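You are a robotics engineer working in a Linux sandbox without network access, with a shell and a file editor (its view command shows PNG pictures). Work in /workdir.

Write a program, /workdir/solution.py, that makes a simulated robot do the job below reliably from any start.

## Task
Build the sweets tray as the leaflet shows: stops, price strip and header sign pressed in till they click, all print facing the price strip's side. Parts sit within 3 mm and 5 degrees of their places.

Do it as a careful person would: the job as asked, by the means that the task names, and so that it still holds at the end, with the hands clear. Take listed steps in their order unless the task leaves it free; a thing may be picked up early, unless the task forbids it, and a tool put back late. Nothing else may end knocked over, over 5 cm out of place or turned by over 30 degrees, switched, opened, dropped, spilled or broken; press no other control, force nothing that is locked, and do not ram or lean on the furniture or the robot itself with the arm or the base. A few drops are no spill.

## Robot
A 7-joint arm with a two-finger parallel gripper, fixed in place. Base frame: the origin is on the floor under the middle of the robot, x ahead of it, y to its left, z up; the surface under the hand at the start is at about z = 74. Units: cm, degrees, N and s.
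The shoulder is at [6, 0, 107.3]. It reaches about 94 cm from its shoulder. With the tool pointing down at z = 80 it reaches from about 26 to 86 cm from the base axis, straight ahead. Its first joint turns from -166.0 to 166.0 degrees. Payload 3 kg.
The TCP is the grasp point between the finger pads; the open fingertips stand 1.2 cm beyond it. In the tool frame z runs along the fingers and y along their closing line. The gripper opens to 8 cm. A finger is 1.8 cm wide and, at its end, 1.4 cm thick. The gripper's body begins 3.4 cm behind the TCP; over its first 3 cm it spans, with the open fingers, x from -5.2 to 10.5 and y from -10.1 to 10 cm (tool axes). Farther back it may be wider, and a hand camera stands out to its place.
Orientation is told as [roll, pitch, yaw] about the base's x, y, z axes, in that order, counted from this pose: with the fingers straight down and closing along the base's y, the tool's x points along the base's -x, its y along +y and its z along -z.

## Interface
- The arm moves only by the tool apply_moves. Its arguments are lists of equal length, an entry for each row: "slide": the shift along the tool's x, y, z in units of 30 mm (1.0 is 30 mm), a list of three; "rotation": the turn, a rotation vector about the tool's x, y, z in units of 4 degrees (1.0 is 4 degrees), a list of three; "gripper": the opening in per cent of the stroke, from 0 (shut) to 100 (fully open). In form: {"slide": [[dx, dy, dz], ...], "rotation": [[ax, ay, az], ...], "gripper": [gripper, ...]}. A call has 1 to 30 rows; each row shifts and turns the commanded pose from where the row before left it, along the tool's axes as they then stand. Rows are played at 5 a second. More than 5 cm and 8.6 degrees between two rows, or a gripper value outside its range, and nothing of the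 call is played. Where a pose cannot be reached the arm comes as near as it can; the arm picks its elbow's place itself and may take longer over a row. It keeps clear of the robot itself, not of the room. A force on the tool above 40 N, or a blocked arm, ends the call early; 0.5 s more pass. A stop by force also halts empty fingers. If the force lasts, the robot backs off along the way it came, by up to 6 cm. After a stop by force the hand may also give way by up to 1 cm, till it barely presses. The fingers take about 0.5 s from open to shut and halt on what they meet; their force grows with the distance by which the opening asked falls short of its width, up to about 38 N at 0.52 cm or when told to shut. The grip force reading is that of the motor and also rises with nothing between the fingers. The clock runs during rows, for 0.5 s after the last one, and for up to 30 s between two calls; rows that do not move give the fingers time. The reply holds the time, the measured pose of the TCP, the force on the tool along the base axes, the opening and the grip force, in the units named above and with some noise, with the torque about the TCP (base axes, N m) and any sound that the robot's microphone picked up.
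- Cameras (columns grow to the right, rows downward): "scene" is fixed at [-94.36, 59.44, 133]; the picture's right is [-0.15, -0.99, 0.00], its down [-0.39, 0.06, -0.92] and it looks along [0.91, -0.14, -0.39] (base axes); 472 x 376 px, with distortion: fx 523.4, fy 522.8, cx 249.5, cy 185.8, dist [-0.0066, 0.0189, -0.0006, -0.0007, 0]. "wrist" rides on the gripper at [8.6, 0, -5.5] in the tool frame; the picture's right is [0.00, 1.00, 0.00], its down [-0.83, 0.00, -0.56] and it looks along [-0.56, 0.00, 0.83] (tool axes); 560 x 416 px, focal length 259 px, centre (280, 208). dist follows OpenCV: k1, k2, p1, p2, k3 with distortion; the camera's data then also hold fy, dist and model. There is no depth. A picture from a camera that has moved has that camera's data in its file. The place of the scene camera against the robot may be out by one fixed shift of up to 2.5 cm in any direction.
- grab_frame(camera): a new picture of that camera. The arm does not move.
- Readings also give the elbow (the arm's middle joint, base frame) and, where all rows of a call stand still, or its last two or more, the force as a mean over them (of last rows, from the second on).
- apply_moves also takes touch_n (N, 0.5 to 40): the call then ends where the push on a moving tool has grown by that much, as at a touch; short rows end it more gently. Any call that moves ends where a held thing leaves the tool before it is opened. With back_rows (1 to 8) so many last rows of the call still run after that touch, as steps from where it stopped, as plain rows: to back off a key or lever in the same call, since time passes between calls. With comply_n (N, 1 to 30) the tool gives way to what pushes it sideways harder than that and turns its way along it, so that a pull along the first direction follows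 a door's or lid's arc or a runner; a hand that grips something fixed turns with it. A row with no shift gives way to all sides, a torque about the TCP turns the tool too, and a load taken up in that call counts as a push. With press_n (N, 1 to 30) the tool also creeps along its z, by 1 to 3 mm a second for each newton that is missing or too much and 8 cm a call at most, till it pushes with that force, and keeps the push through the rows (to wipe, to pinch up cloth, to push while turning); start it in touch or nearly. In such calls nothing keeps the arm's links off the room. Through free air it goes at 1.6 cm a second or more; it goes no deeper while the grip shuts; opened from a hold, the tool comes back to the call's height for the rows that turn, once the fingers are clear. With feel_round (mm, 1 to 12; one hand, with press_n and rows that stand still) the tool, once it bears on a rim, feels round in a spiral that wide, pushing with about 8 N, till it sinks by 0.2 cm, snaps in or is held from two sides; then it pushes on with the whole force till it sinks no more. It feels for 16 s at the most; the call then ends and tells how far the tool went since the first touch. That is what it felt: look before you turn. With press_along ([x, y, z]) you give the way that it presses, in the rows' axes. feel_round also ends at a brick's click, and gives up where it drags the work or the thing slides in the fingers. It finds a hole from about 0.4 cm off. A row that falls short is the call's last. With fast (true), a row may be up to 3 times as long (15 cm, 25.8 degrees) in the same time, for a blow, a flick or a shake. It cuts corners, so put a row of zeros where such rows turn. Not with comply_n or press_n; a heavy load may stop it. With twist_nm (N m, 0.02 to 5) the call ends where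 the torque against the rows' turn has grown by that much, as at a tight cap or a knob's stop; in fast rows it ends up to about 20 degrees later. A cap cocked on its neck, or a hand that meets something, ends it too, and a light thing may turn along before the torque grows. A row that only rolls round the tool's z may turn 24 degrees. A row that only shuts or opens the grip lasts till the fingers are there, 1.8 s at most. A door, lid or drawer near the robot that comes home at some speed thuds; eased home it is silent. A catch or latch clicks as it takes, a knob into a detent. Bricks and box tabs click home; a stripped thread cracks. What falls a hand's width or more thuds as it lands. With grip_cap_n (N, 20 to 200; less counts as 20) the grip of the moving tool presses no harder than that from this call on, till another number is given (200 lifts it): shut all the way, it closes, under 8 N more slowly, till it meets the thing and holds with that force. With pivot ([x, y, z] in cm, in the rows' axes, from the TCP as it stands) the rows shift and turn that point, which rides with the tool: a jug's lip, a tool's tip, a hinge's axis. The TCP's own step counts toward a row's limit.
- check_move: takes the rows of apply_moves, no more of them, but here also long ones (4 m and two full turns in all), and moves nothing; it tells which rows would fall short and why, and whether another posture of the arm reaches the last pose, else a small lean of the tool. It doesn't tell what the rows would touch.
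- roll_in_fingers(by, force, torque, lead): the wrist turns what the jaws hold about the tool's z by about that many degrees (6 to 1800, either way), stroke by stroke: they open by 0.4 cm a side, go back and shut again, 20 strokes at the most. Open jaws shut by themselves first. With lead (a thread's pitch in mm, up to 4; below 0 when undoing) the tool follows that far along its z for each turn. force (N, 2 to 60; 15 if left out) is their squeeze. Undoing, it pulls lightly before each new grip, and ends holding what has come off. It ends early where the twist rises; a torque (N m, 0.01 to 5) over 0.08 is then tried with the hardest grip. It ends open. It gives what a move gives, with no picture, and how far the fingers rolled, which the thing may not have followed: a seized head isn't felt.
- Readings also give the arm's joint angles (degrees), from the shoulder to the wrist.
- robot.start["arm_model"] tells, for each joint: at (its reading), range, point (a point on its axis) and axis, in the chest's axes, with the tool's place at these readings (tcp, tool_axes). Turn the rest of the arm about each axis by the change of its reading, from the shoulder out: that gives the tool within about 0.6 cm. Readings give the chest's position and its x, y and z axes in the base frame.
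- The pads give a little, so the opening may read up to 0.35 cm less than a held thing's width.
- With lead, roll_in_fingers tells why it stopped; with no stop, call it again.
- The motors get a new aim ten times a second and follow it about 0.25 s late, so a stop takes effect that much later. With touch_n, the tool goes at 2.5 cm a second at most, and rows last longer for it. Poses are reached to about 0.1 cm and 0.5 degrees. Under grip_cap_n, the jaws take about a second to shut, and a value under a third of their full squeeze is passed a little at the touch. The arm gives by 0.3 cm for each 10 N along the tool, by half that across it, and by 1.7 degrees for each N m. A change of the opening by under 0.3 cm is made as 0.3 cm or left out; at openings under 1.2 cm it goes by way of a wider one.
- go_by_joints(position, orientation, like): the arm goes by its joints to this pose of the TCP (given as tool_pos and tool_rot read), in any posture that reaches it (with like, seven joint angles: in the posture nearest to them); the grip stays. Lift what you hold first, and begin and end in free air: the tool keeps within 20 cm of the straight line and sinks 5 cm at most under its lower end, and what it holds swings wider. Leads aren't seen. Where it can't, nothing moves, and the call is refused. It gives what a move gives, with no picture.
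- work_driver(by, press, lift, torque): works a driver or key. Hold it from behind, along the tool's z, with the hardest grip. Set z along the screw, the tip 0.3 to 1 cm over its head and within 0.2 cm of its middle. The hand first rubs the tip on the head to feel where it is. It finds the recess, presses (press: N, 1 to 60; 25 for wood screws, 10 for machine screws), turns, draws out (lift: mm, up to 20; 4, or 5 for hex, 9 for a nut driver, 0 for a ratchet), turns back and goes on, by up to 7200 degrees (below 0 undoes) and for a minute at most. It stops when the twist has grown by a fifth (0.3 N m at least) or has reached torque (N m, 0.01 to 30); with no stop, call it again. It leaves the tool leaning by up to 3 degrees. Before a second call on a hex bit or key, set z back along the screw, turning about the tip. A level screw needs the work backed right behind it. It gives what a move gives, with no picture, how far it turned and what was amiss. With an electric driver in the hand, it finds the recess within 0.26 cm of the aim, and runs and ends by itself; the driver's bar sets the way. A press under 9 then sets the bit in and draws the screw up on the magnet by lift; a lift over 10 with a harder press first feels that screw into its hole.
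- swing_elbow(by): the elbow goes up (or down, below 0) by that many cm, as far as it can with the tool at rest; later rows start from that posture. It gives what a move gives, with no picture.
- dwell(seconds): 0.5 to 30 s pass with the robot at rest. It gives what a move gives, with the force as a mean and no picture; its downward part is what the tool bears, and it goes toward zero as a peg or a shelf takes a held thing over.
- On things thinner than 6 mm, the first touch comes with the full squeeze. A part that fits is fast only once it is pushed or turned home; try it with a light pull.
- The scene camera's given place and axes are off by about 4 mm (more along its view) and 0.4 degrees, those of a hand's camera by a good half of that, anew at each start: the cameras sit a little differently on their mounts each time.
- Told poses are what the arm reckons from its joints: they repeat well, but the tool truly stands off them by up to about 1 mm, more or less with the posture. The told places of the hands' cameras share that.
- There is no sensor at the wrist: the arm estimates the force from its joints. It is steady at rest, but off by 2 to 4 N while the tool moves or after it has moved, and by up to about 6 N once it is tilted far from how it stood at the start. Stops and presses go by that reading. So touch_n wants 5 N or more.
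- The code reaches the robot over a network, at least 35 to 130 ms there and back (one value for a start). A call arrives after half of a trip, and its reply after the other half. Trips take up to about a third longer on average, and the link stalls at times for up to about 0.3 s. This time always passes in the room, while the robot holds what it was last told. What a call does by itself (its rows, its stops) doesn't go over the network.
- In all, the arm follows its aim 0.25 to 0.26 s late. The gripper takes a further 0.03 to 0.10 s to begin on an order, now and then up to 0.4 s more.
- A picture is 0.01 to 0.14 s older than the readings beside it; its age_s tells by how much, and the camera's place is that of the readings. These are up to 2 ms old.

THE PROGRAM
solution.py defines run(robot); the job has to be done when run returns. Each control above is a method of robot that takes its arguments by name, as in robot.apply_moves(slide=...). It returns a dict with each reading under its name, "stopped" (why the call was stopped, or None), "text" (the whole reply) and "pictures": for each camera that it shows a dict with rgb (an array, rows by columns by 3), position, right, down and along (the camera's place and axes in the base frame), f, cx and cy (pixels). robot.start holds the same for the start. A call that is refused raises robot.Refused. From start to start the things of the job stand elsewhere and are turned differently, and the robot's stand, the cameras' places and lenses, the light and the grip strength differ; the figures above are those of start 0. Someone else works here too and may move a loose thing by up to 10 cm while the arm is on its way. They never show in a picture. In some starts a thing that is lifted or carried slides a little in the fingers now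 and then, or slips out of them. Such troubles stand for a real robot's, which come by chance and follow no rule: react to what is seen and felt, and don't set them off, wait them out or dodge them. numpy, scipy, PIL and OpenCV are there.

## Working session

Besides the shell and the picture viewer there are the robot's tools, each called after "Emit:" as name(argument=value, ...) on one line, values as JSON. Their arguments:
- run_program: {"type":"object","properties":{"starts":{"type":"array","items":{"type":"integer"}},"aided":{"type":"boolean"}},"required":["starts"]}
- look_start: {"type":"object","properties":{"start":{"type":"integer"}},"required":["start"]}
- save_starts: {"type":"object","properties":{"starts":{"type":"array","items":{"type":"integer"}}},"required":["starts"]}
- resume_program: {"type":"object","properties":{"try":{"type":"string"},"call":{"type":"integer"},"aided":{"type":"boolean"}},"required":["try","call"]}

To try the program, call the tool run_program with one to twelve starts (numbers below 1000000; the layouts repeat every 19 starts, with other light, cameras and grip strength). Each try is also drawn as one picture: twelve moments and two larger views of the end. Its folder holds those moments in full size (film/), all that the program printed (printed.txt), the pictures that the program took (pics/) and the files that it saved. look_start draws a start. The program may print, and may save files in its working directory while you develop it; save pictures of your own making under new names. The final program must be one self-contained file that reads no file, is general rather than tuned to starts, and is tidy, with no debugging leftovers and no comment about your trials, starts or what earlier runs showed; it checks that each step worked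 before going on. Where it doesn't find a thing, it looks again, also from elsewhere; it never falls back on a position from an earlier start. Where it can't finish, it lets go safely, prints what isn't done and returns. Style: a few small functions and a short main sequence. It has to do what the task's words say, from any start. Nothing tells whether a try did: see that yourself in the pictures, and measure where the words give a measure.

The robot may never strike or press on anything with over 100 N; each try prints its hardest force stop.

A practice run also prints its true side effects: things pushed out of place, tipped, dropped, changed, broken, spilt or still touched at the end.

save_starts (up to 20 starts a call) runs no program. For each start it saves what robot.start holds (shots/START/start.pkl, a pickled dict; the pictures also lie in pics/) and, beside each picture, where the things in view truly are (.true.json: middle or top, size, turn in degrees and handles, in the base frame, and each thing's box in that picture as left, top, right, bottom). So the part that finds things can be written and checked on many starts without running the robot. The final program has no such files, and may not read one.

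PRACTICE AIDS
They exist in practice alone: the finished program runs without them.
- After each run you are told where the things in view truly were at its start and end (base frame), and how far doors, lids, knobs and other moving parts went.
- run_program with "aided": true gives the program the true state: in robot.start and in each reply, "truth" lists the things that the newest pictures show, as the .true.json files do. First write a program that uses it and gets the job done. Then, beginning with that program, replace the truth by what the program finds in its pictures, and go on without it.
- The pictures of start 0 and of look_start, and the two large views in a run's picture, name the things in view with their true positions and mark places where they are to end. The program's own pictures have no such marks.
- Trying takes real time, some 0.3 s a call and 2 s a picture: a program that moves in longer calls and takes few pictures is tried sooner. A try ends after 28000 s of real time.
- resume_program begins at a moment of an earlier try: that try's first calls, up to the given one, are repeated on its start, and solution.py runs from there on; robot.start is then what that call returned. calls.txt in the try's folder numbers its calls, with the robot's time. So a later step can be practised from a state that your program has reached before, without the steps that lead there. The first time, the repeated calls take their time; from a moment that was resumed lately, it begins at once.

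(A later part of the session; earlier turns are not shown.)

```bash
cd /workdir; cat src/b_view.py; cat src/b_wfind.py
```

```text
# ---------------------------------------------------------------- pictures

FINGER = Shape([np.r_[box((-1.0, 1.0), (0.0, 1.5), (-0.6, 1.3)), box((-1.2, 1.2), (0.0, 2.8), (-2.0, -3.6))]])


class Thing:
    """A part on the table, in the hand or on the tray."""

    def __init__(self, name, pose):
        self.name, self.kind, self.pose = name, "tag" if name.endswith("tag") else name, pose
        self.shape = SHAPES[self.kind]

    @property
    def middle(self):
        return apply(self.pose, self.shape.middle)


class View:
    """A picture of the hand camera. mount is the correction of the camera's told place."""

    mount = np.eye(4)

    def __init__(self, picture, tool, opening):
        self.image = cv2.GaussianBlur(picture["rgb"].astype(np.float32), (0, 0), 0.6)
        self.focal, self.centre = picture["f"], np.array([picture["cx"], picture["cy"]]) - 0.5
        self.told = shift(picture["position"])
        self.told[:3, :3] = Rotation.from_matrix(np.c_[picture["right"], picture["down"], picture["along"]]).as_matrix()
        self.tool = tool
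        self.fingers = [tool @ turn(Z, angle) @ shift(0, opening / 2, 0) for angle in (0, 180)]

    @property
    def pose(self):
        return self.told @ self.mount

    def project(self, points):
        local = apply(inv(self.pose), points)
        return local[..., :2] / np.maximum(local[..., 2:], 1e-3) * self.focal + self.centre

    def frames(self, pixels, border=4):
        return ((pixels > border) & (pixels < np.array(self.image.shape[1::-1]) - 1 - border)).all(-1)

    def sees(self, points, things):
        """Which points lie in the picture, hidden neither by a finger nor by one of the things."""
        seen = self.frames(self.project(points))
        for shape, pose in [(FINGER, pose) for pose in self.fingers] + [(t.shape, t.pose) for t in things]:
            if seen.any():
                back = inv(pose)
                seen[seen] = ~shape.hides(apply(back, self.pose[:3, 3]), apply(back, points[seen]))
        return seen

    def edges(self, thing, others):
        """Indices of the thing's edge samples that show as lines."""
        point, _, m, n = thing.shape.edges.swapaxes(0, 1)
        ray = apply(inv(thing.pose), self.pose[:3, 3]) - point
        front = np.array([(ray * m).sum(1), (ray * n).sum(1)]) > 0
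        cosine = (m * n).sum(1)
        index = np.flatnonzero((front[0] != front[1]) | (front[0] & ((cosine < 0.3) | (cosine > 0.999))))
        return index[self.sees(apply(thing.pose, (point + 0.02 * (m + n))[index]), [thing] + others)]

    def faces(self, thing, others):
        """Points on the thing's faces that show, and whether each lies on its print."""
        skin, normals = thing.shape.skin, thing.shape.normals
        facing = (unit(apply(inv(thing.pose), self.pose[:3, 3]) - skin) * normals).sum(1) > 0.2
        points = apply(thing.pose, (skin + 0.02 * normals)[facing])
        seen = self.sees(points, [thing] + others)
        return points[seen], np.flatnonzero(facing)[seen]

    def measure(self, thing, index, reach):
        """Looks across edge samples for the nearest line, within reach cm.

        Gives the points, how each moves across its edge in the picture, how far off the line is, and its contrast.
        """
        points, along = apply(thing.pose, thing.shape.edges[index, 0]), thing.shape.edges[index, 1] @ thing.pose[:3, :3].T
        pixels = self.project(points)
        tangent = unit(self.project(points + 0.01 * along) - pixels)
        across = tangent[:, ::-1] * [-1, 1]
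        slope = np.stack([((self.project(points + 0.01 * axis) - pixels) * across).sum(1) for axis in (X, Y, Z)], 1) * 100
        window = np.clip(reach * np.linalg.norm(slope, axis=1, keepdims=True), 1.5, 14)
        steps = np.arange(-np.ceil(window.max()) - 1, np.ceil(window.max()) + 1.1, 0.5)
        profile = sum(sample(self.image, (pixels + k * tangent)[:, None] + steps[:, None] * across[:, None],
                             cv2.INTER_CUBIC) for k in (-1, 0, 1)) / 3
        contrast = np.linalg.norm(profile[:, 2:] - profile[:, :-2], axis=2) / np.sqrt(profile[:, 1:-1].mean(2).clip(0) / 100 + 0.2)
        before, here, after, steps = contrast[:, :-2], contrast[:, 1:-1], contrast[:, 2:], steps[2:-2]
        peaks = here * (here >= after) * (here > before) * (np.abs(steps) <= window)
        best = np.arange(len(points)), (peaks.clip(None, 30) * np.exp(-1.4 * (steps / window) ** 2)).argmax(1)
        fine = (before - after)[best] / np.minimum((before - 2 * here + after)[best], -1e-6) / 4
        return points, slope, steps[best[1]] + fine.clip(-0.5, 0.5), peaks[best]


def sample(image, pixels, mode=cv2.INTER_LINEAR):
    return cv2.remap(image, pixels.astype(np.float32), None, mode, borderMode=cv2.BORDER_REPLICATE)


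ON_TABLE = np.diag([1, 1, 1e4, 1e6, 1e6, 1.0])


def align(things, views, others, reaches, stiffness=ON_TABLE, calibrate=False):
    """Moves the things (and, to calibrate, the camera on its mount) till their edges lie on the pictures' lines.

    stiffness weighs a thing's shift (cm) and turn (radians) from where it began, along the base axes.
    """
    size = 6 * len(things) + 6
    prior = np.kron(np.eye(len(things) + 1), stiffness)
    prior[-6:, -6:] = np.diag([3, 3, 3, 3e3, 3e3, 3e3]) if calibrate else 1e12 * np.eye(6)
    moved = np.zeros(size)
    for count, reach in enumerate(reaches):
        if count % 3 == 0:
            shown = [(k, view, view.edges(thing, [t for t in things + others if t is not thing]))
                     for k, thing in enumerate(things) for view in views]
        normal, pull = prior.copy(), -prior @ moved
        for k, view, index in shown:
            if len(index) > 3:
                points, slope, offset, contrast = view.measure(things[k], index, reach)
                eye, axes = view.pose[:3, 3], view.pose[:3, :3]
                rows = np.c_[slope, np.cross(points - things[k].middle, slope),
                             -slope @ axes, -np.cross(points - eye, slope) @ axes]
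                scale = np.maximum(0.6, 0.5 * reach * np.linalg.norm(slope, axis=1))
                weights = (contrast / 15).clip(0, 1) ** 2 / (1 + (offset / scale) ** 2) / 4
                columns = np.r_[6 * k:6 * k + 6, size - 6:size]
                normal[np.ix_(columns, columns)] += (rows.T * weights) @ rows
                pull[columns] += (rows.T * weights) @ offset
        step = np.linalg.solve(normal, pull)
        moved += step
        for thing, change in zip(things, step.reshape(-1, 6)):
            thing.pose = shift(thing.middle + change[:3]) @ turn(np.degrees(change[3:])) @ shift(-thing.middle) @ thing.pose
        View.mount = View.mount @ shift(step[-6:-3]) @ turn(np.degrees(step[-3:]))


# ---------------------------------------------------------------- finding things

# Hues as (log red/green, log blue/green) against the table top, and the brightness bands of the greys.
HUES = [("wood", 0, 0), ("plain", -0.12, 0.22), ("blue", -0.35, 0.58), ("teal", -0.65, 0.27),
        ("green", -0.45, -0.14), ("green", -0.8, -0.28), ("yellow", 0.05, -0.5), ("yellow", 0.08, -1.2),
        ("orange", 0.32, -0.06), ("orange", 0.5, -0.45), ("orange", 0.68, -0.9), ("red", 0.7, 0.25),
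        ("red", 1.2, 0.3), ("purple", 0.12, 0.8)]
GREYS = {"white": (-0.3, 9), "grey": (-1.1, 0.2), "black": (-9, -0.35)}
PAINTS = {"base": "white", "leaflet": "white", "header": "purple", "strip": "red", "narrow rail": "black",
          "wide rail": "grey", "pusher": "orange", "carton": "orange", "stop": "teal", "yellow tag": "yellow",
          "green tag": "green", "blue tag": "blue", "divider": "white"}
COUNTS = {"pusher": 3, "stop": 3, "divider": 4}
# Where a thing shows its paint, if not all over.
PATCHES = {"leaflet": Shape([block(42, 2, 0, 0.5, 0, 1.3)], step=0.8), "carton": Shape([block(20, 0.4, 7, 9.5)])}
CELL, CORNER, GRID = 0.5, np.array([-30.0, -90.0]), (300, 400)


def tints(image):
    logs = np.log(image.clip(0) + 8)
    return np.stack([logs[..., 0] - logs[..., 1], logs[..., 2] - logs[..., 1], logs.mean(-1)], -1)


def table_tint(views):
    """The tint of the wooden top, against which all colours are judged."""
    pixels, tint = np.concatenate([tints(view.image[::4, ::4]).reshape(-1, 3) for view in views]), [0.17, -0.3]
    for _ in range(4):
        tint = np.median(pixels[np.linalg.norm(pixels[:, :2] - tint[:2], axis=1) < 0.1], 0)
    return tint


def sort_paints(view, wood):
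    """A mask of the picture for each paint."""
    red, blue, light = np.moveaxis(tints(view.image) - wood, -1, 0)
    nearest = np.argmin([(red - a) ** 2 + (blue - b) ** 2 for _, a, b in HUES], 0)
    masks = {name: np.isin(nearest, [k for k, hue in enumerate(HUES) if hue[0] == name]) for name, _, _ in HUES}
    masks.update({name: masks["plain"] & (light > low) & (light < high) for name, (low, high) in GREYS.items()})
    masks["black"] |= masks["wood"] & (light < -0.9)
    return masks


def covered(view, shapes_and_poses):
    """A mask of what these shapes cover in the picture."""
    mask = np.zeros(view.image.shape[:2], np.uint8)
    for shape, pose in shapes_and_poses:
        for solid in shape.solids:
            outline = cv2.convexHull(view.project(apply(pose, solid)).clip(-9000, 9000).astype(np.float32))
            cv2.fillConvexPoly(mask, outline.round().astype(np.int32), 1)
    return cv2.dilate(mask, np.ones((3, 3))) > 0


def votes(views, paint, known, heights):
    """For each cell over the table, the share of the pictures in which it lies before that paint."""
    tally = np.zeros((len(heights), *GRID, 2), np.float32)
    for view in views:
        taken = covered(view, [(FINGER, pose) for pose in view.fingers]
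                        + [(t.shape, t.pose) for t in known if paint in GREYS or PAINTS[t.name] == paint])
        hit = view.paints[paint] & ~taken
        counts = np.dstack([hit, hit | ~(taken | covered(view, [(t.shape, t.pose) for t in known]))]).astype(np.float32)
        lens = np.c_[[view.focal, 0, 0], [0, view.focal, 0], np.r_[view.centre, 1]] @ inv(view.pose)[:3]
        for layer, height in zip(tally, heights):
            plane = np.array([[0, CELL, CORNER[0]], [CELL, 0, CORNER[1]], [0, 0, TABLE + height], [0, 0, 1]])
            layer += cv2.warpPerspective(counts, lens @ plane, GRID[::-1], flags=cv2.INTER_LINEAR | cv2.WARP_INVERSE_MAP)
    return tally[..., 0] / (tally[..., 1] + 0.4)


def table_top(views):
    """A mask of the cells that lie on the table."""
    wood = cv2.morphologyEx((votes(views, "wood", [], [0])[0] > 0.55).astype(np.uint8), cv2.MORPH_OPEN, np.ones((7, 7)))
    outlines = [c for c in cv2.findContours(wood, cv2.RETR_EXTERNAL, cv2.CHAIN_APPROX_SIMPLE)[0] if cv2.contourArea(c) > 600]
    return cv2.fillConvexPoly(np.zeros(GRID, np.uint8), cv2.convexHull(np.concatenate(outlines)), 1) > 0


def stencil(shape, rest):
    """Points of a resting shape that should show its paint, points round it that should not, and their weights.

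    The points round it lie below the table: they are looked up in a last layer, the least vote of each column.
    """
    random = np.random.default_rng(0)
    point, _, m, n = shape.edges.swapaxes(0, 1)
    inner = np.r_[point - 0.2 * unit(m + n), (shape.skin - 0.15 * shape.normals)[~shape.printed][::4]]
    inner = random.choice(apply(rest, inner[shape.distance(inner) < 0]), 160)
    wide = (apply(rest, shape.corners)[:, None] * [1, 1, 0] + disc(1.0, 0, 0, -CELL, 8)).reshape(-1, 3)
    ring = wide[ConvexHull(wide[:, :2]).vertices]
    outer = np.concatenate([spread(a, b, 0.3) for a, b in zip(ring, np.roll(ring, 1, 0))])
    return np.r_[inner, random.choice(outer, 100)], np.repeat([1 / 160, -0.7 / 100], [160, 100])


def rate(volume, points, weights, cells, yaws):
    """How well the stencil matches at each yaw in each of the cells."""
    layer = np.floor(points[:, 2] / CELL).astype(int) % len(volume)
    scores = []
    for yaw in yaws:
        x, y = (apply(turn(Z, yaw), points)[:, :2] / CELL).round().astype(int).T
        index = (cells @ [GRID[1], 1])[:, None] + (layer * GRID[0] + x) * GRID[1] + y
        scores.append(volume.take(index, mode="clip") @ weights)
    return np.array(scores)


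def guesses(volume, shape, rest):
    """The likeliest places of a resting shape in the votes, as (score, pose), each up to four ways round."""
    points, weights = stencil(shape, rest)
    stride = 1 if shape.radius < 15 else 2
    cells = np.argwhere(cv2.dilate(volume[:-1].max(0), np.ones((3, 3)))[::stride, ::stride] > 0.4) * stride
    rough, found = rate(volume, points[::2], weights[::2], cells, range(0, 360, 9)).max(0), []
    for _ in range(4):
        if len(cells) and rough.max() > 0.2:
            best = cells[rough.argmax()]
            rough[np.linalg.norm(cells - best, axis=1) < 8] = 0
            near, yaws = best + box(range(-5, 6), range(-5, 6), [0])[:, :2].astype(int), np.arange(0, 360, 2)
            scores = rate(volume, points, weights, near, yaws)
            left = scores.max(1)
            while left.max() > 0.75 * scores.max() > 0:
                k = left.argmax()
                found.append((left[k], shift(CORNER + CELL * near[scores[k].argmax()], TABLE) @ turn(Z, yaws[k]) @ rest))
                left[np.abs((yaws - yaws[k] + 180) % 360 - 180) < 70] = -1
    return found


def evidence(thing, views, others):
    """How much of the thing shows, and the shares of its faces and edges that the pictures bear out.

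    The edges are judged for each of the thing's axes apart, and the worst counts.
    """
    painted, lines, shown = [np.zeros(0)], np.zeros((2, 3)), 0
    for view in views:
        index = view.edges(thing, others)
        points, faces = view.faces(thing, others)
        if len(index) > 3 and len(faces) > 3:
            column, row = view.project(points).round().astype(int).T
            painted.append(view.paints[PAINTS[thing.name]][row, column] != thing.shape.printed[faces])
            _, slope, offset, contrast = view.measure(thing, index, 0.25)
            slack = np.maximum(0.8, 0.08 * np.linalg.norm(slope, axis=1))
            match = (contrast / 10).clip(0, 1) * np.exp(-0.5 * (offset / slack) ** 2)
            lines += np.array([match, np.ones(len(match))]) @ (unit(slope) @ thing.pose[:3, :3]) ** 2
            shown += len(index) / len(thing.shape.edges)
    painted = np.concatenate(painted)
    return shown, painted.sum() / (len(painted) + 1), (lines[0] / (lines[1] + 1)).min()


def stands_out(thing, views, others):
    """The share of the pixels round the thing that are not of its paint."""
    rim = []
    for view in views:
        inner = cv2.dilate(covered(view, [(thing.shape, thing.pose)]).astype(np.uint8), np.ones((3, 3)))
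        busy = covered(view, [(FINGER, pose) for pose in view.fingers] + [(t.shape, t.pose) for t in others])
        rim.append(~view.paints[PAINTS[thing.name]][(cv2.dilate(inner, np.ones((7, 7))) > inner) & ~busy])
    return np.concatenate(rim + [[False]]).mean()


def detect(name, views, known, area, rests):
    """Looks for a thing of that name that is not among the known ones; gives the best match and its evidence."""
    blank = Thing(name, np.eye(4))
    patch = PATCHES.get(name, blank.shape)
    top = max(apply(rest, patch.corners)[:, 2].max() for rest in rests)
    volume = votes(views, PAINTS[name], known, np.arange(CELL / 2, top + 1, CELL))
    volume = np.concatenate([volume * area, volume.min(0, keepdims=True)])
    found = sorted((guess for rest in rests for guess in guesses(volume, patch, rest)), key=lambda g: -g[0])
    results = []
    for score, pose in [guess for guess in found[:16] if guess[0] > 0.75 * found[0][0]]:
        thing = Thing(name, pose)
        near = sorted(views, key=lambda view: -len(view.edges(thing, known)) / np.linalg.norm(view.pose[:3, 3] - thing.middle))[:5]
        align([thing], near, known, np.array([0.9, 0.7, 0.5, 0.4, 0.3, 0.2]) * (2 if name in PATCHES else 1))
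        results.append((thing, evidence(thing, near, known) + (stands_out(thing, near, known),), score))
    return sorted(results, key=lambda result: -sum(result[1][1:]))
```

```bash
cd /workdir; cat src/c_arm.py; cat src/d_plan.py; cat dv.py; cat tplan.py; cat tdet.py; cat dev_survey.py; cat lay.py
```

```text
# ---------------------------------------------------------------- the arm

DOWN = np.diag([-1.0, 1.0, -1.0, 1.0])
SHOULDER = np.array([6.0, 0.0, 0.0])


def pose_from(place):
    """The tool's pose at (bearing, radius, height, lean, side lean, spin) round the shoulder."""
    bearing, radius, height, lean, side_lean, spin = place
    return (shift(SHOULDER) @ turn(Z, bearing) @ shift(radius, 0, height)
            @ turn([side_lean, -lean, 0]) @ turn(Z, spin) @ DOWN)


def place_from(poses):
    """The reverse of pose_from, with the spin in the range of the last joint."""
    x, y, height = np.moveaxis(poses[..., :3, 3] - SHOULDER, -1, 0)
    bearing = np.arctan2(y, x)
    rest = Rotation.from_rotvec(-bearing[..., None] * Z) * Rotation.from_matrix((poses @ DOWN)[..., :3, :3])
    _, _, qz, qw = np.moveaxis(rest.as_quat(), -1, 0)
    spin = (np.degrees(2 * np.arctan2(qz, qw)) + 135) % 360 - 135
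    swing = (rest * Rotation.from_rotvec(-spin[..., None] * Z, degrees=True)).as_rotvec(degrees=True)
    return np.stack([np.degrees(bearing), np.hypot(x, y), height, -swing[..., 1], swing[..., 0], spin], -1)


def line(a, b, step=1.0):
    """Poses along the straight way from a to b, without a."""
    distance, angle = apart(a, b)
    count = int(max(distance, angle / 2) / step) + 1
    return [shift((b - a)[:3, 3] * k / count) @ a @ turn(rotvec(inv(a) @ b), k / count)
            for k in range(1, count + 1)]


def sweep(a, b):
    """Poses along the way round the shoulder from a to b, without a."""
    start, end = place_from(a), place_from(b)
    change = np.abs(end - start)
    count = int(max(change[0] * 1.5 + change[1] + change[2], change[[0, 3, 4, 5]].sum() / 2) / 1.5) + 1
    return [pose_from(start + (end - start) * k / count) for k in range(1, count + 1)]


class Joints:
    """The arm's kinematics, for many poses at once."""

    def __init__(self, start):
        model, chest = start["arm_model"], np.array(start["chest position"])
        self.zero, self.points = np.array(model["at"]), np.array(model["point"]) + chest
        self.axes, (self.low, self.high) = unit(np.array(model["axis"])), np.array(model["range"]).T
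        self.tool = shift(model["tcp"] + chest)
        self.tool[:3, :3] = Rotation.from_matrix(np.array(model["tool_axes"]).T).as_matrix()

    def forward(self, angles):
        """The tool's poses, and a point on each joint's axis and its direction."""
        chain, points, axes = np.tile(np.eye(4), (len(angles), 1, 1)), [], []
        for point, axis, change in zip(self.points, self.axes, (angles - self.zero).T):
            points.append(chain[:, :3, :3] @ point + chain[:, :3, 3])
            axes.append(chain[:, :3, :3] @ axis)
            link = np.tile(np.eye(4), (len(angles), 1, 1))
            link[:, :3, :3] = Rotation.from_rotvec(change[:, None] * axis, degrees=True).as_matrix()
            link[:, :3, 3] = point - link[:, :3, :3] @ point
            chain = chain @ link
        return chain @ self.tool, np.stack(points, 1), np.stack(axes, 1)

    def solve(self, poses):
        """Joint angles with the elbow up, and whether they reach the poses."""
        bearing, radius, _, _, _, spin = place_from(poses).T
        angles = np.tile([0.0, 20.0, 0.0, 110.0, 0.0, 45.0, 0.0], (len(poses), 1))
        angles[:, 0], angles[:, 3], angles[:, 6] = bearing, 190 - 1.6 * radius, -spin
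        weights = np.array([1, 1, 0.3, 1, 1, 1, 1])
        for _ in range(16):
            tool, points, axes = self.forward(angles)
            error = np.c_[(poses - tool)[:, :3, 3] / 30, np.radians(rotvec(poses @ inv(tool)))]
            jacobian = np.concatenate([np.cross(axes, tool[:, None, :3, 3] - points) / 30, axes], 2) * weights[:, None]
            gram = jacobian.swapaxes(1, 2) @ jacobian + 1e-3 * np.eye(6)
            step = np.degrees(jacobian @ np.linalg.solve(gram, error[..., None]))[..., 0] * weights
            angles += step / np.maximum(1, np.abs(step).max(1, keepdims=True) / 25)
        return angles, np.abs(error).max(1) < 2e-3

    def slack(self, poses):
        """By how many degrees each pose stays clear of the joints' limits and of a flat wrist or elbow."""
        angles, reached = self.solve(np.array(poses))
        low = np.maximum(self.low + 3, [-999, -999, -999, 30, -120, 8, -999])
        high = np.minimum(self.high - 3, [999, 999, 999, 999, 120, 999, 999])
        return np.where(reached, np.minimum(angles - low, high - angles).min(1), -99)


class Arm:
    """Plays tool poses as rows and keeps the newest readings."""

    def __init__(self, robot):
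        self.robot, self.reading, self.opening = robot, robot.start, 8.0
        self.joints = Joints(robot.start)

    @property
    def pose(self):
        pose = shift(self.reading["tool_pos"])
        pose[:3, :3] = Rotation.from_euler("xyz", self.reading["tool_rot"], degrees=True).as_matrix()
        return pose @ DOWN

    def play(self, poses, **options):
        """Runs through the poses, a row for each. Tells why it stopped early, if it did."""
        steps = [inv(a) @ b for a, b in zip([self.pose] + poses, poses)]
        for first in range(0, len(steps), 30):
            rows = steps[first:first + 30]
            self.reading = self.robot.apply_moves(
                slide=[(row[:3, 3] / 3).tolist() for row in rows],
                rotation=[(rotvec(row) / 4).tolist() for row in rows],
                gripper=[float(np.clip(self.opening / 8 * 100, 0, 100))] * len(rows), **options)
            if self.reading["stopped"]:
                return self.reading["stopped"]
        return None

    def follow(self, poses, pace=4.0, **options):
        """Follows a close-set way at up to pace cm a row, with a soft start and end."""
        poses = [self.pose] + poses
        gaps = [apart(a, b) for a, b in zip(poses, poses[1:])]
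        run = np.cumsum([0] + [max(distance / pace, angle / 7.5) + 1e-6 for distance, angle in gaps])
        speeds = np.minimum(1, 0.4 * np.arange(1, int(run[-1] + 3) + 1))
        marks = np.cumsum(np.minimum(speeds, speeds[::-1]))
        rows = []
        for index in np.interp(marks * run[-1] / marks[-1], run, np.arange(len(run))):
            k = min(int(index), len(poses) - 2)
            a, b, part = poses[k], poses[k + 1], index - k
            rows.append(shift((b - a)[:3, 3] * part) @ a @ turn(rotvec(inv(a) @ b), part))
        return self.play(rows + rows[-1:] * 2, **options)

    def grip(self, opening):
        self.opening = opening
        self.play([self.pose] * 3)
        return self.reading["width"]


# ---------------------------------------------------------------- grips and room for the hand

TIP = box((-0.95, 0.95), (0, 1.4), (-0.45, 1.22))
STEM = np.r_[box((-0.95, 0.95), (0, 1.4), [-0.45]), box((-1.05, 1.05), (0, 2.55), (-2.2, -3.5))]
CAMERA = np.array([[x, y, z] for x, z in ((9.56, -4.9), (10.96, -6.9), (7.5, -6.2), (9.0, -8.6)) for y in (-2, 2)])
BODY = Shape([np.r_[box((-2.0, 2.0), (-9.4, 9.4), [-3.4]), box((-2.3, 2.3), (-10.1, 10.1), [-4.3]),
                    box((-3.2, 3.2), (-10.3, 10.3), (-7, -10.5))],
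              CAMERA, box((0, 9), (-1.2, 1.2), (-7, -9)), box((-5.3, 0), (-2.5, 2.5), (-4.5, -10.5)),
              np.r_[disc(5.2, 0, 0, -10.5), disc(5.6, 0, 0, -26)]], step=3.0)
JAW = Shape([TIP, STEM], step=1.0)
PAD = box(np.linspace(-0.9, 0.9, 10), [0], np.linspace(-0.5, 1.2, 10))
RAIL_XS = (-11.9, -9.2, -4.8, -2.2, 2.2, 4.8, 9.2, 11.9)
# Where each part can be pinched: the closing axis, the width there, and places for the TCP.
PINCHES = {
    "wide rail": [(Y, 4.1, box(RAIL_XS, [0], (1.6, 2.0)))],
    "narrow rail": [(Y, 2.0, box(RAIL_XS, [0], [2.0]))],
    "strip": [(Y, 2.2, box((-11.9, -7, -3.5, 0, 3.5, 7, 11.9), [0], [2.15]))],
    "pusher": [(Y, 0.54, box((-1, 0, 1), [3.0], [5.15])), (X, 3.95, box([0], [3.0], (3.2, 4.6))),
               (X, 2.4, box([0], (-5.3, -3, -1), [1.9]))],
    "divider": [(X, 0.3, box([0], (-5.4, -4, -2, 0, 2, 4, 5.4), (4.2, 5.3)))],
    "stop": [(Y, 0.33, box((-1.5, 0, 1.5), [0], [3.6])),
             (X, 5.0, np.array([[0, side * y, z] for side in (-1, 1) for y, z in
                                ((1.33, 3.2), (0.87, 1.0), (1.12, 1.0), (1.26, 2.2))] + [[0, 0, 3.3]]))],
    "tag": [(X, 4.6, np.r_[box([0], [0], (1.8, 3.2)), box([0], (-1.1, 1.1), (0.8, 1.8, 2.8))]),
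            (Y, 1.2, box((-1.3, 0, 1.3), [0], (1.8, 3.0)))],
    "header": [(Y, 0.42, np.r_[box((-5, -2.5, 0, 2.5, 5), [0], [9.4]), box((-5, 5), [0], (4.5, 7))])],
}
SYMMETRIC = ("narrow rail", "divider", "stop", "strip")
NEVER = 1e3


def fingers_gap(points, opening):
    """How far points in the tool's frame lie from the fingers."""
    return JAW.distance(np.c_[points[:, 0], np.abs(points[:, 1]) - opening / 2, points[:, 2]]).min(initial=9)


def list_grips(kind):
    """All grips on a kind of part: the tool's poses in the part's frame, the widths, and costs for a weak hold."""
    shape, grips = SHAPES[kind], []
    for axis, width, places in PINCHES[kind]:
        for place, angle, flip in itertools.product(places, range(-176, 177, 16), (0, 180)):
            pose = shift(place) @ turn(axis, angle) @ turn(Z, flip + 90 * axis[0]) @ DOWN
            pads = [shape.distance(apply(pose, PAD + side * (width / 2 - 0.05) * Y)) < 0 for side in (-1, 1)]
            touch, points = min(pad.mean() for pad in pads), apply(inv(pose), shape.cloud)
            if touch > 0.025 and fingers_gap(points, width + 0.2) > 0.03 and BODY.distance(points).min() > 0.5:
                lever = np.linalg.norm(((place - shape.middle) * (1 - axis))[:2])
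                grips.append((pose, width, 0.3 / np.sqrt(touch) + 0.2 * lever))
    return [np.array(column) for column in zip(*grips)]


def cloud_of(things):
    return np.concatenate([apply(thing.pose, thing.shape.cloud) for thing in things] + [np.zeros((0, 3))])


def near(points, centre, reach):
    return points[((points - centre) ** 2).sum(1) < reach ** 2]


def heights_of(tools, openings):
    """How high the fingers and the hand's body stay above the table at these tool poses."""
    up, level = tools[:, 2, :3], tools[:, 2, 3] - TABLE
    fingers = (np.c_[up[:, 0], -np.abs(up[:, 1]), up[:, 2]] @ JAW.corners.T).min(1) - np.abs(up[:, 1]) * openings / 2
    return level + fingers, level + (up @ BODY.corners.T).min(1)


def gaps_at(tool, opening, obstacles):
    """How far the fingers and the hand's body stay from the obstacles at a tool pose."""
    points = apply(inv(tool), obstacles)
    points = points[((points > BODY.low - 2) & (points < np.r_[BODY.high[:2], 1.3] + 2)).all(1)]
    return fingers_gap(near(points, 0, opening / 2 + 6), opening), BODY.distance(points).min(initial=9)


def release_opening(width):
    return max(width + 0.6, 1.3)


class Planner:
    """Chooses grips that suit both ends of a move, and ways between them."""

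    def __init__(self, joints):
        self.joints = joints
        self.grips = {kind: list_grips(kind) for kind in PINCHES}

    def costs(self, kind, pose, obstacles, wanted=True):
        """What each grip costs on a part in this pose: lean, want of room and of reach; NEVER if it cannot be."""
        grips, widths, weakness = self.grips[kind]
        tools, costs = pose @ grips, np.full(len(grips), NEVER)
        lean = np.degrees(np.arccos(np.clip(-tools[:, 2, 2], -1, 1)))
        fingers, body = heights_of(tools, widths + 1)
        index = np.flatnonzero(wanted & (lean < 70) & (np.abs(tools[:, 2, 1]) < 0.2) & (fingers > 0.08) & (body > 0.35))
        if len(index):
            slack = self.joints.slack(np.r_[tools[index], shift(0, 0, 9) @ tools[index]]).reshape(2, -1).min(0)
            obstacles = near(obstacles, pose[:3, 3], SHAPES[kind].radius + 30)
            for k, slack in zip(index[slack > 0], slack[slack > 0]):
                beside, above = gaps_at(tools[k], release_opening(widths[k]), obstacles)
                if beside > 0.08 and above > 0.35:
                    costs[k] = (weakness[k] + lean[k] / 25 + max(0, 15 - slack) / 8
                                + 4 * max(0, 0.7 - beside) + max(0, 1.5 - above))
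        return costs

    def first_move(self, thing, seats, stages, others):
        """The cheapest way to one of the seats, by the stages if need be: its cost, first grip and first goal."""
        obstacles = cloud_of(others)
        poses = [thing.pose] + seats
        table = [self.costs(thing.kind, pose, obstacles) for pose in poses]
        if table[0].min() >= NEVER:
            return NEVER, None, None
        poses += stages
        table = np.array(table + [self.costs(thing.kind, pose, obstacles) for pose in stages])
        hops = np.array([(row + table).min(1) + 3 for row in table])
        rest = np.where(np.isin(np.arange(len(poses)), range(1, len(seats) + 1)), 0, NEVER)
        for _ in range(3):
            rest[1:] = np.minimum(rest, (hops + rest).min(1))[1:]
        goal = 1 + (hops[0] + rest)[1:].argmin()
        return hops[0, goal] + rest[goal], (table[0] + table[goal]).argmin(), poses[goal]

    def is_free(self, poses, opening, obstacles, load):
        """Whether the hand, with the shape and pose of its load, can go along these poses."""
        tools = np.array(poses)
        if min(heights_of(tools, opening)[1]) < 1.0 or self.joints.slack(tools[::3]).min() < -1:
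            return False
        for tool in poses:
            points = near(obstacles, tool[:3, 3], 30)
            if min(gaps_at(tool, opening, points)) < 1.2:
                return False
            if load:
                pose = tool @ load[1]
                points = near(apply(inv(pose), points), load[0].middle, load[0].radius + 2)
                if apply(pose, load[0].corners)[:, 2].min() < TABLE + 0.8 or load[0].distance(points).min(initial=9) < 0.9:
                    return False
        return True

    def way(self, start, goal, opening, obstacles, load=None):
        """A low, free way: straight up, round the shoulder, and straight down onto the goal."""
        for rise, inward in itertools.product((0, 1.5, 3, 5, 7, 10, 14, 19, 26), (0, 12)):
            height = min(start[2, 3], goal[2, 3]) + rise
            first, last = (shift(0, 0, max(0, height - pose[2, 3])) @ pose for pose in (start, goal))
            middle = pose_from((place_from(first) + place_from(last)) / 2 - [0, inward, 0, 0, 0, 0])
            across = sweep(first, middle) + sweep(middle, last)
            if self.is_free(across, opening, obstacles, load):
                return line(start, first), across, line(last, goal)
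        raise Trouble("no free way for the hand")

import pickle,glob,time,sys
from mont import mont
src=''.join(open(f'/workdir/src/{n}').read() for n in sorted(__import__('os').listdir('/workdir/src')) if n.endswith('.py'))
open('/workdir/sol.py','w').write(src)
from sol import *
import sol
TN={'display tray base':'base','narrow notched rail':'narrow rail','wide notched rail':'wide rail','lane divider':'divider','spring pusher':'pusher','price tag':'tag','front stop':'stop','price strip':'strip','header sign':'header'}
def tpose(t):
    k=TN[t['name']];x,y,z=t['centre']
    if k=='stop' and z<75:
        P=turn(Z,t['yaw'])@turn(X,97);c=apply(P,SHAPES[k].middle);return shift(x-c[0],y-c[1],74.73)@P
    return shift(x,y,74)@turn(Z,t['yaw'])
def survey(path):
    st,out=pickle.load(open(path+'/survey.pkl','rb'));tr=[]
    for o in out:
        for t in o['truth']:
            if t['name'] in TN and not any(u['name']==t['name'] and np.allclose(u['centre'],t['centre'],atol=1) for u in tr): tr.append(t)
    return st,[View(o['pictures']['wrist'],o['pose'],8.0) for o in out],[Thing(TN[t['name']],tpose(t)) for t in tr]
def draw(v,things,k=2,others=None):
    im=cv2.resize(np.clip(v.image[...,::-1],0,255).astype(np.uint8),None,fx=k,fy=k,interpolation=cv2.INTER_CUBIC)
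    for t in things:
        i=v.edges(t,[u for u in things if u is not t])
        for p in (v.project(apply(t.pose,t.shape.edges[i,0]))+.5)*k-.5: im[int(round(p[1])),int(round(p[0]))]=(0,255,0) if t.kind!='tag' else (255,0,255)
    return im[::-1,::-1].copy()
from dv import *
from lay import things
np.set_printoptions(precision=2,suppress=True,linewidth=170)
class R: start=pickle.load(open('shots/1/start.pkl','rb'))
t0=time.time();PL=Planner(Joints(R.start));print(time.time()-t0,{k:len(v[0]) for k,v in PL.grips.items()})
D=pickle.load(open('det.pkl','rb'))
STEPS=[[("wide rail",(0,WIDE_Y,0)),("narrow rail",(0,NARROW_Y,0))],[("pusher",(x,LANE_Y,0)) for x in LANES],[("divider",(x,LANE_Y,0)) for x in WALLS],[("stop",(x,STOP_Y,.5)) for x in LANES],[("strip",(0,STRIP_Y,0))],[("tag",(x,STRIP_Y,.6)) for x in LANES],[("header",(0,HEADER_Y,0))]]
LIFT={'narrow rail':.6,'strip':.8}
for s in map(int,sys.argv[1:]):
    T=[Thing(*x) for x in D[s]] if s in D else [Thing(TN[t['name']],tpose(t)) for t in things(s)]
    base=[t for t in T if t.kind=='base'][0];done=[];out=[];t0=time.time()
    for grp in STEPS:
        grp=list(grp)
        while grp:
            best=None
            for t in T:
                c=[g for g in grp if g[0]==t.kind]
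                if t in done or not c: continue
                seats=[base.pose@shift(0,0,DECK+LIFT.get(t.kind,0))@shift(c[0][1])@turn(Z,a) for a in((0,180) if t.kind in SYMMETRIC else (0,))]
                r=PL.first_move(t,seats,[],[u for u in T if u is not t])
                if best is None or r[0]<best[0][0]: best=r,t,c[0],seats
            if best is None: break
            r,t,g,seats=best;O=cloud_of([u for u in T if u is not t])
            if r[0]>9: out.append(f'{t.kind} r{np.hypot(t.pose[0,3]-6,t.pose[1,3]):.0f}: {r[0]:.0f} now {PL.costs(t.kind,t.pose,O).min():.0f} seat {min(PL.costs(t.kind,p,O).min() for p in seats):.0f}')
            t.pose=shift(0,0,-LIFT.get(t.kind,0))@seats[0];done.append(t);grp.remove(g)
    print(s,round(time.time()-t0),'; '.join(o for o in out))
from dv import *
np.set_printoptions(precision=2,suppress=True,linewidth=170)
res=pickle.load(open('truthfit.pkl','rb'));ims=[];R={}
RESTS={k:s.rests() for k,s in SHAPES.items()}
for s in map(int,sys.argv[1:]):
    st,V,T=survey(f'runs/007_start{s}');View.mount=np.eye(4);t0=time.time();VA=V;V=V[:12]
    w=table_tint(V)
    for v in VA: v.paints=sort_paints(v,w)
    area=table_top(V);known=[];gx,gy=np.indices(GRID)*CELL+CORNER[:,None,None];near=area&(np.hypot(gx-6,gy)<100);print('start',s,w)
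    for n in PAINTS:
        for _ in range(COUNTS.get(n,1)):
            k=Thing(n,np.eye(4)).kind
            rests=[np.eye(4)]+([r for r in RESTS[k] if abs(r[2,1])>.9][:1] if k=='stop' else [])
            r=detect(n,V,known,area if n=='carton' else near,rests)
            if not r: print(n,'none');continue
            t,e,sc=r[0];known.append(t)
            c=[u for u in T if u.kind==k];u=min(c,key=lambda u:np.linalg.norm(u.middle-t.middle)) if c else t
            d=np.linalg.norm(u.middle-t.middle);a=apart(u.pose,t.pose)[1]
            if k in('divider','stop','strip','narrow rail'): a=min(a,apart(u.pose@turn(Z,180),t.pose)[1])
            alt=[x for x in r if np.linalg.norm(x[0].middle-t.middle)<3 and apart(x[0].pose,t.pose)[1]>20 and(k not in('divider','stop','strip','narrow rail') or apart(x[0].pose@turn(Z,180),t.pose)[1]>20)]
            bad=d>.7 or a>5;mg=sum(e[1:])-sum(alt[0][1][1:]) if alt else 9
            if bad or mg<.15 or (e[1]<.7 and n!='carton') or e[2]<.4 or e[3]<.7: print(f'  {n:12} {sc:.2f}',np.array(e),f'margin {mg:.2f} err {d:.2f} {a:.1f}','BAD' if bad else '')
    print('  t',round(time.time()-t0,1));R[s]=[(t.name,t.pose) for t in known]
    ims.append(draw(max(V,key=lambda v:min(len(v.edges(known[7+2],known)),len(v.edges(known[1],known)))),known))
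mont(ims[:4],'v/a.png',2,.85);pickle.dump(R,open('det.pkl','wb'))
0 and print({k:[r[2,:3].round(2).tolist() for r in v] for k,v in RESTS.items() if k not in('base','leaflet','carton')})

import pickle,time
def run(robot):
    arm=Arm(robot); out=[]
    def snap(name):
        o=robot.grab_frame(camera='wrist'); o['reading']=arm.reading; o['name']=name; o['pose']=arm.pose; out.append(o)
    p=place_from(arm.pose)
    bs=[85,60,35,10,-15,-40]
    if p[0]<22: bs=bs[::-1]
    t=time.time()
    up=shift(0,0,max(0,110-p[2]))@arm.pose
    arm.follow(line(arm.pose,up))
    for r,z,B in((36,112,bs),(58,110,bs[::-1])):
        for b in B:
            g=pose_from([b,r,z,0,0,0]); s=arm.follow(sweep(arm.pose,g)); snap(f'{r}_{b}')
            if s or apart(arm.pose,g)[0]>.1: print(b,r,s,np.round(apart(arm.pose,g),2))
    base=[t for o in out for t in o['truth'] if t['name']=='display tray base'][0]
    b,r=place_from(shift(base['centre'])@DOWN)[:2]
    for spin in(-80,0,80,170):
        g=pose_from([b,r-4,96,0,0,spin]); s=arm.follow(sweep(arm.pose,g)); snap(f'base_{spin}')
        if s or apart(arm.pose,g)[0]>.1: print(spin,s,np.round(apart(arm.pose,g),2))
    pickle.dump((robot.start,out),open('survey.pkl','wb'))
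    print('done',time.time()-t,arm.reading['t'])
import json,glob,numpy as np,cv2
from mont import mont
col={'display tray base':(200,200,200),'narrow notched rail':(0,0,0),'wide notched rail':(90,90,90),'lane divider':(255,0,255),'spring pusher':(0,140,255),'price tag':(0,200,0),'front stop':(160,160,0)}
def things(s):
    out=[]
    for f in glob.glob(f'shots/{s}/pics/*.true.json'):
        for t in json.load(open(f))['things']:
            if not any(t['name']==u['name'] and np.allclose(t.get('centre',0),u.get('centre',1),atol=.3) for u in out): out.append(t)
    return out
if __name__=='__main__':
    ims=[];names=set()
    for s in range(19):
        im=np.full((400,400,3),255,np.uint8);k=2.4
        px=lambda x,y:(int((105-y)*k),int((125-x)*k))
        cv2.circle(im,px(6,0),int(80*k),(220,220,255));cv2.circle(im,px(6,0),int(30*k),(220,220,255))
        for t in things(s):
            names.add(t['name'])
            if 'centre' not in t: continue
            a=np.radians(t.get('yaw',0));w,d=t['size'][:2];R=np.array([[np.cos(a),-np.sin(a)],[np.sin(a),np.cos(a)]])
            P=np.array([[-w,-d],[w,-d],[w,d],[-w,d]])/2@R.T+t['centre'][:2]
            cv2.polylines(im,[np.array([px(*p) for p in P])],True,col.get(t['name'],(0,0,255)),1)
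        cv2.putText(im,str(s),(5,20),0,.7,(0,0,0),2);ims.append(im)
    print(names)
    mont(ims,'v/a.png',5,1)
```

```bash
cd /workdir; python lay.py; cat mont.py; ls runs; cat runs/008*/printed.txt | head -30; cat shots/3/pics/*scene*.true.json | head -c 1500; ls v pics | head -30
```

```text
{'price tag', 'price strip', 'display tray base', 'front stop', 'wide notched rail', 'narrow notched rail', 'lane divider', 'spring pusher'}
import sys,cv2,numpy as np
def mont(files,out,cols=2,scale=1.0):
    ims=[cv2.imread(f) if isinstance(f,str) else f for f in files]
    ims=[cv2.resize(i,None,fx=scale,fy=scale,interpolation=cv2.INTER_CUBIC) for i in ims]
    h=max(i.shape[0] for i in ims);w=max(i.shape[1] for i in ims)
    rows=(len(ims)+cols-1)//cols
    M=np.zeros((rows*h,cols*w,3),np.uint8)
    for k,i in enumerate(ims):
        M[k//cols*h:k//cols*h+i.shape[0],k%cols*w:k%cols*w+i.shape[1]]=i
        if isinstance(files[k],str): cv2.putText(M,files[k][-28:],(k%cols*w+3,k//cols*h+12),0,0.4,(0,255,255),1)
    cv2.imwrite(out,M)
if __name__=='__main__':
    mont(sys.argv[4:],sys.argv[1],int(sys.argv[2]),float(sys.argv[3]))
002_start1
003_start18
004_start18
005_start18
006_start18
007_start0
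007_start11
007_start13
007_start15
007_start3
007_start7
007_start8
008_start0
reset [0.03 0.1 ] 0.9 [ 45.  12.   0. 111.   0.  57.  -0.] [40.0, 11.7, 5.2, 111.2, -1.1, 57.2, 0.7]
reset [0.06 0.1 ] 1.3 [  3.  22.  -0. 108.   0.  51.  -0.] [2.9, 21.6, 0.1, 107.7, -0.1, 50.9, 0.1]
0 0 8 h 1.25 up in tool [ 0.002  0.    -1.   ] [-0.3, 1.9, 0.8] [-0.22, -0.07, 0.09] [2.8, 43.1, 0.2, 106.2, -0.1, 30.9, 0.0] stopped in row 13: the force on the tool changed by as much as was asked; the commanded pose now lies on the row's line, as far along as the tool got
0 0 0 h 1.22 up in tool [ 0.  0. -1.] [0.3, 0.5, -0.9] [0.09, -0.01, 0.2] [2.9, 43.0, 0.1, 106.4, -0.2, 30.6, 0.1] stopped in row 13: the force on the tool changed by as much as was asked; the commanded pose now lies on the row's line, as far along as the tool got
t: 25.7
tool_pos: [68.95, 3.26, 75.22]
tool_rot: [0.0, 0.0, 3.0]
contact_force: [0.3, 0.5, -0.9]
moment: [0.09, -0.01, 0.2]
width: 0.0
grip_force: 25.6
joint angles: [2.9, 43.0, 0.1, 106.4, -0.2, 30.6, 0.1]
elbow: [33.51, 1.4, 124.81]
joints allow a turn about the tool's z of: [150.0, -240.0]
chest position: [0.02, 0.02, 107.29]
chest axes: [[1.0, 0.0, 0.0], [0.0, 1.0, 0.0], [0.0, 0.0, 1.0]]
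stopped in row 13: the force on the tool changed by as much as was asked; the commanded pose now lies on the row's line, as far along as the tool got
0 20 8 h 3.02 up in tool [ 0.003  0.342 -0.94 ] [-2.5, 2.3, -0.1] [-0.14, -0.36, 0.0] [-8.7, 42.3, 9.0, 104.9, 23.1, 37.4, -23.8] stopped in row 13: the force on the tool changed by as much as was asked; the commanded pose now lies on the row's line, as far along as the tool got
0 35 8 h 4.14 up in tool [ 0.002  0.572 -0.82 ] [-1.5, 2.2, -0.3] [-0.1, -0.3, -0.03] [-15.9, 43.9, 13.3, 102.0, 35.8, 46.8, -36.3] stopped in row 12: the force on the tool changed by as much as was asked; the commanded pose now lies on the row's line, as far along as the tool got
0 55 8 h 5.82 up in tool [-0.002  0.82  -0.572] [-0.7, 2.3, -1.2] [0.05, -0.21, -0.1] [-23.9, 48.9, 16.8, 95.7, 46.4, 62.9, -45.8] stopped in row 25: the force on the tool changed by as much as was asked; the commanded pose now lies on the row's line, as far along as the tool got
90 0 5 h 1.22 up in tool [ 0.002  0.002 -1.   ] [-2.9, 0.7, 0.8] [0.07, -0.31, 0.08] [-6.7, 43.6, 9.6, 106.2, -12.9, 31.4, -81.9] stopped in row 13: the force on the tool changed by as much as was asked; the commanded pose now lies on the row's line, as far along as the tool got
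90 25 5 h 1.54 up in tool [-0.424  0.003 -0.906] [-1.6, 1.3, 1.0] [-0.12, -0.21, 0.01] [-22.3, 47.2, 22.3, 104.0, 14.6, 36.3, -111.3] stopped in row 16: the force on the tool changed by as much as was asked; the commanded pose now lies on the row's line, as far along as the tool got
90 40 5 h 2.41 up in tool [-0.644 -0.004 -0.765] [-0.7, 2.5, 1.7] [-0.28, -0.19, -0.14] [-30.1, 50.9, 28.0, 100.5, 25.5, 44.7, -123.1] stopped in row 11: the force on the tool changed by as much as was asked; the commanded pose now lies on the row's line, as far along as the tool got
90 50 5 h 4.16 up in tool [-0.765  0.002 -0.644] [-2.3, 1.8, 0.6] [-0.07, -0.25, -0.26] [-34.6, 53.0, 30.9, 97.9, 30.3, 52.3, -127.2] stopped in row 7: the force on the tool changed by as much as was asked; the commanded pose now lies on the row's line, as far along as the tool got
90 62 5 h 6.21 up in tool [-0.873 -0.003 -0.488] [-1.4, 3.5, 1.8] [-0.12, -0.27, -0.25] [-38.9, 55.7, 33.9, 95.4, 35.0, 60.2, -130.8] stopped in row 4: the force on the tool changed by as much as was asked; the commanded pose now lies on the row's line, as far along as the tool got
90 75 5 h 8.43 up in tool [-0.955  0.    -0.296] [-1.2, 3.8, 2.1] [-0.14, -0.09, -0.18] [-42.7, 59.6, 36.9, 92.3, 39.3, 68.8, -132.6] stopped in row 4: the force on the tool changed by as much as was asked; the commanded pose now lies on the row's line, as far along as the tool got
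-90 0 5 h 1.23 up in tool [ 0.002  0.002 -1.   ] [-0.6, 1.1, 0.2] [-0.14, -0.02, 0.15] [8.2, 43.1, -5.2, 106.5, 7.1, 30.6, 85.3] stopped in row 12: the force on the tool changed by as much as was asked; the commanded pose now lies on the row's line, as far along as the tool got
-90 25 5 h 1.51 up in tool [ 0.426 -0.002 -0.905] [-2.7, 1.9, 1.1] [-0.17, -0.28, 0.1] [-4.6, 44.6, 3.7, 102.6, 35.7, 41.1, 56.2] stopped in row 15: the force on the tool changed by as much as was asked; the commanded pose now lies on the row's line, as far along as the tool got
-90 35 5 h 1.55 up in tool [ 0.578  0.    -0.816] [-0.4, 1.2, 0.0] [0.0, -0.05, 0.11] [-8.7, 46.6, 5.4, 99.7, 43.6, 48.4, 48.4] stopped in row 21: the force on the tool changed by as much as was asked; the commanded pose now lies on the row's line, as far along as the tool got
-90 45 5 h 1.55 up in tool [ 0.707  0.    -0.707] [-0.5, 0.8, -0.5] [0.15, -0.08, -0.04] [-12.4, 49.4, 6.6, 96.3, 49.2, 56.2, 43.2] stopped in row 25: the force on the tool changed by as much as was asked; the commanded pose now lies on the row's line, as far along as the tool got
{"time_s": 0.0, "things": [{"name": "display tray base", "centre": [47.2, 47.3, 75.5], "size": [27.0, 22.0, 3.1], "yaw": -45.0, "tilt": 0, "foot_top_z": [74.0, 77.1], "box": [155, 170, 278, 220]}, {"name": "narrow notched rail", "centre": [36.9, 33.3, 74.8], "size": [25.6, 2.0, 1.6], "yaw": -42.0, "tilt": 0, "foot_top_z": [74.0, 75.6], "box": [271, 181, 303, 226]}, {"name": "wide notched rail", "centre": [55.1, 26.7, 74.8], "size": [25.6, 4.1, 1.6], "yaw": 44.0, "tilt": 0, "foot_top_z": [74.0, 75.6], "box": [236, 165, 323, 187]}, {"name": "lane divider", "centre": [25.1, 84.9, 77.1], "size": [2.0, 12.8, 6.2], "yaw": 22.0, "tilt": 0, "foot_top_z": [74.0, 80.2], "box": [20, 231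, 99, 284]}, {"name": "lane divider", "centre": [26.2, 53.8, 77.1], "size": [2.0, 12.8, 6.2], "yaw": -71.0, "tilt": 0, "foot_top_z": [74.0, 80.2], "box": [206, 203, 249, 246]}, {"name": "lane divider", "centre": [19.7, 60.7, 77.1], "size": [2.0, 12.8, 6.2], "yaw": -70.0, "tilt": 0, "foot_top_z": [74.0, 80.2], "box": [183, 221, 228, 270]}, {"name": "lane divider", "centre": [12.7, 47.2, 77.1], "size": [2.0, 12.8, 6.2], "yaw": -121.0, "tilt": 0, "foot_top_z": [74.0, 80.2], "box": [279, 220, 292, 277]}, {"name": "spring pusher", "centre": [77.4, 45.3, 76.9], "size": [4.0, 12.8, 5.8], "yaw": -128.0, "tilt": 0, "foot_top_z": [74.0, 79.8], "box": [183, 144, 205, 169]}, {"name": "price tag", "centre": [62.0, 3.9, 75.8], "size": [4.6, 1.2, 3.6], "yaw": -129.0, "tilt": 0, "foot_top_z": [74.0, 77.6], "box": [323, 1pics:

v:
a.png
b.png
c.png
```

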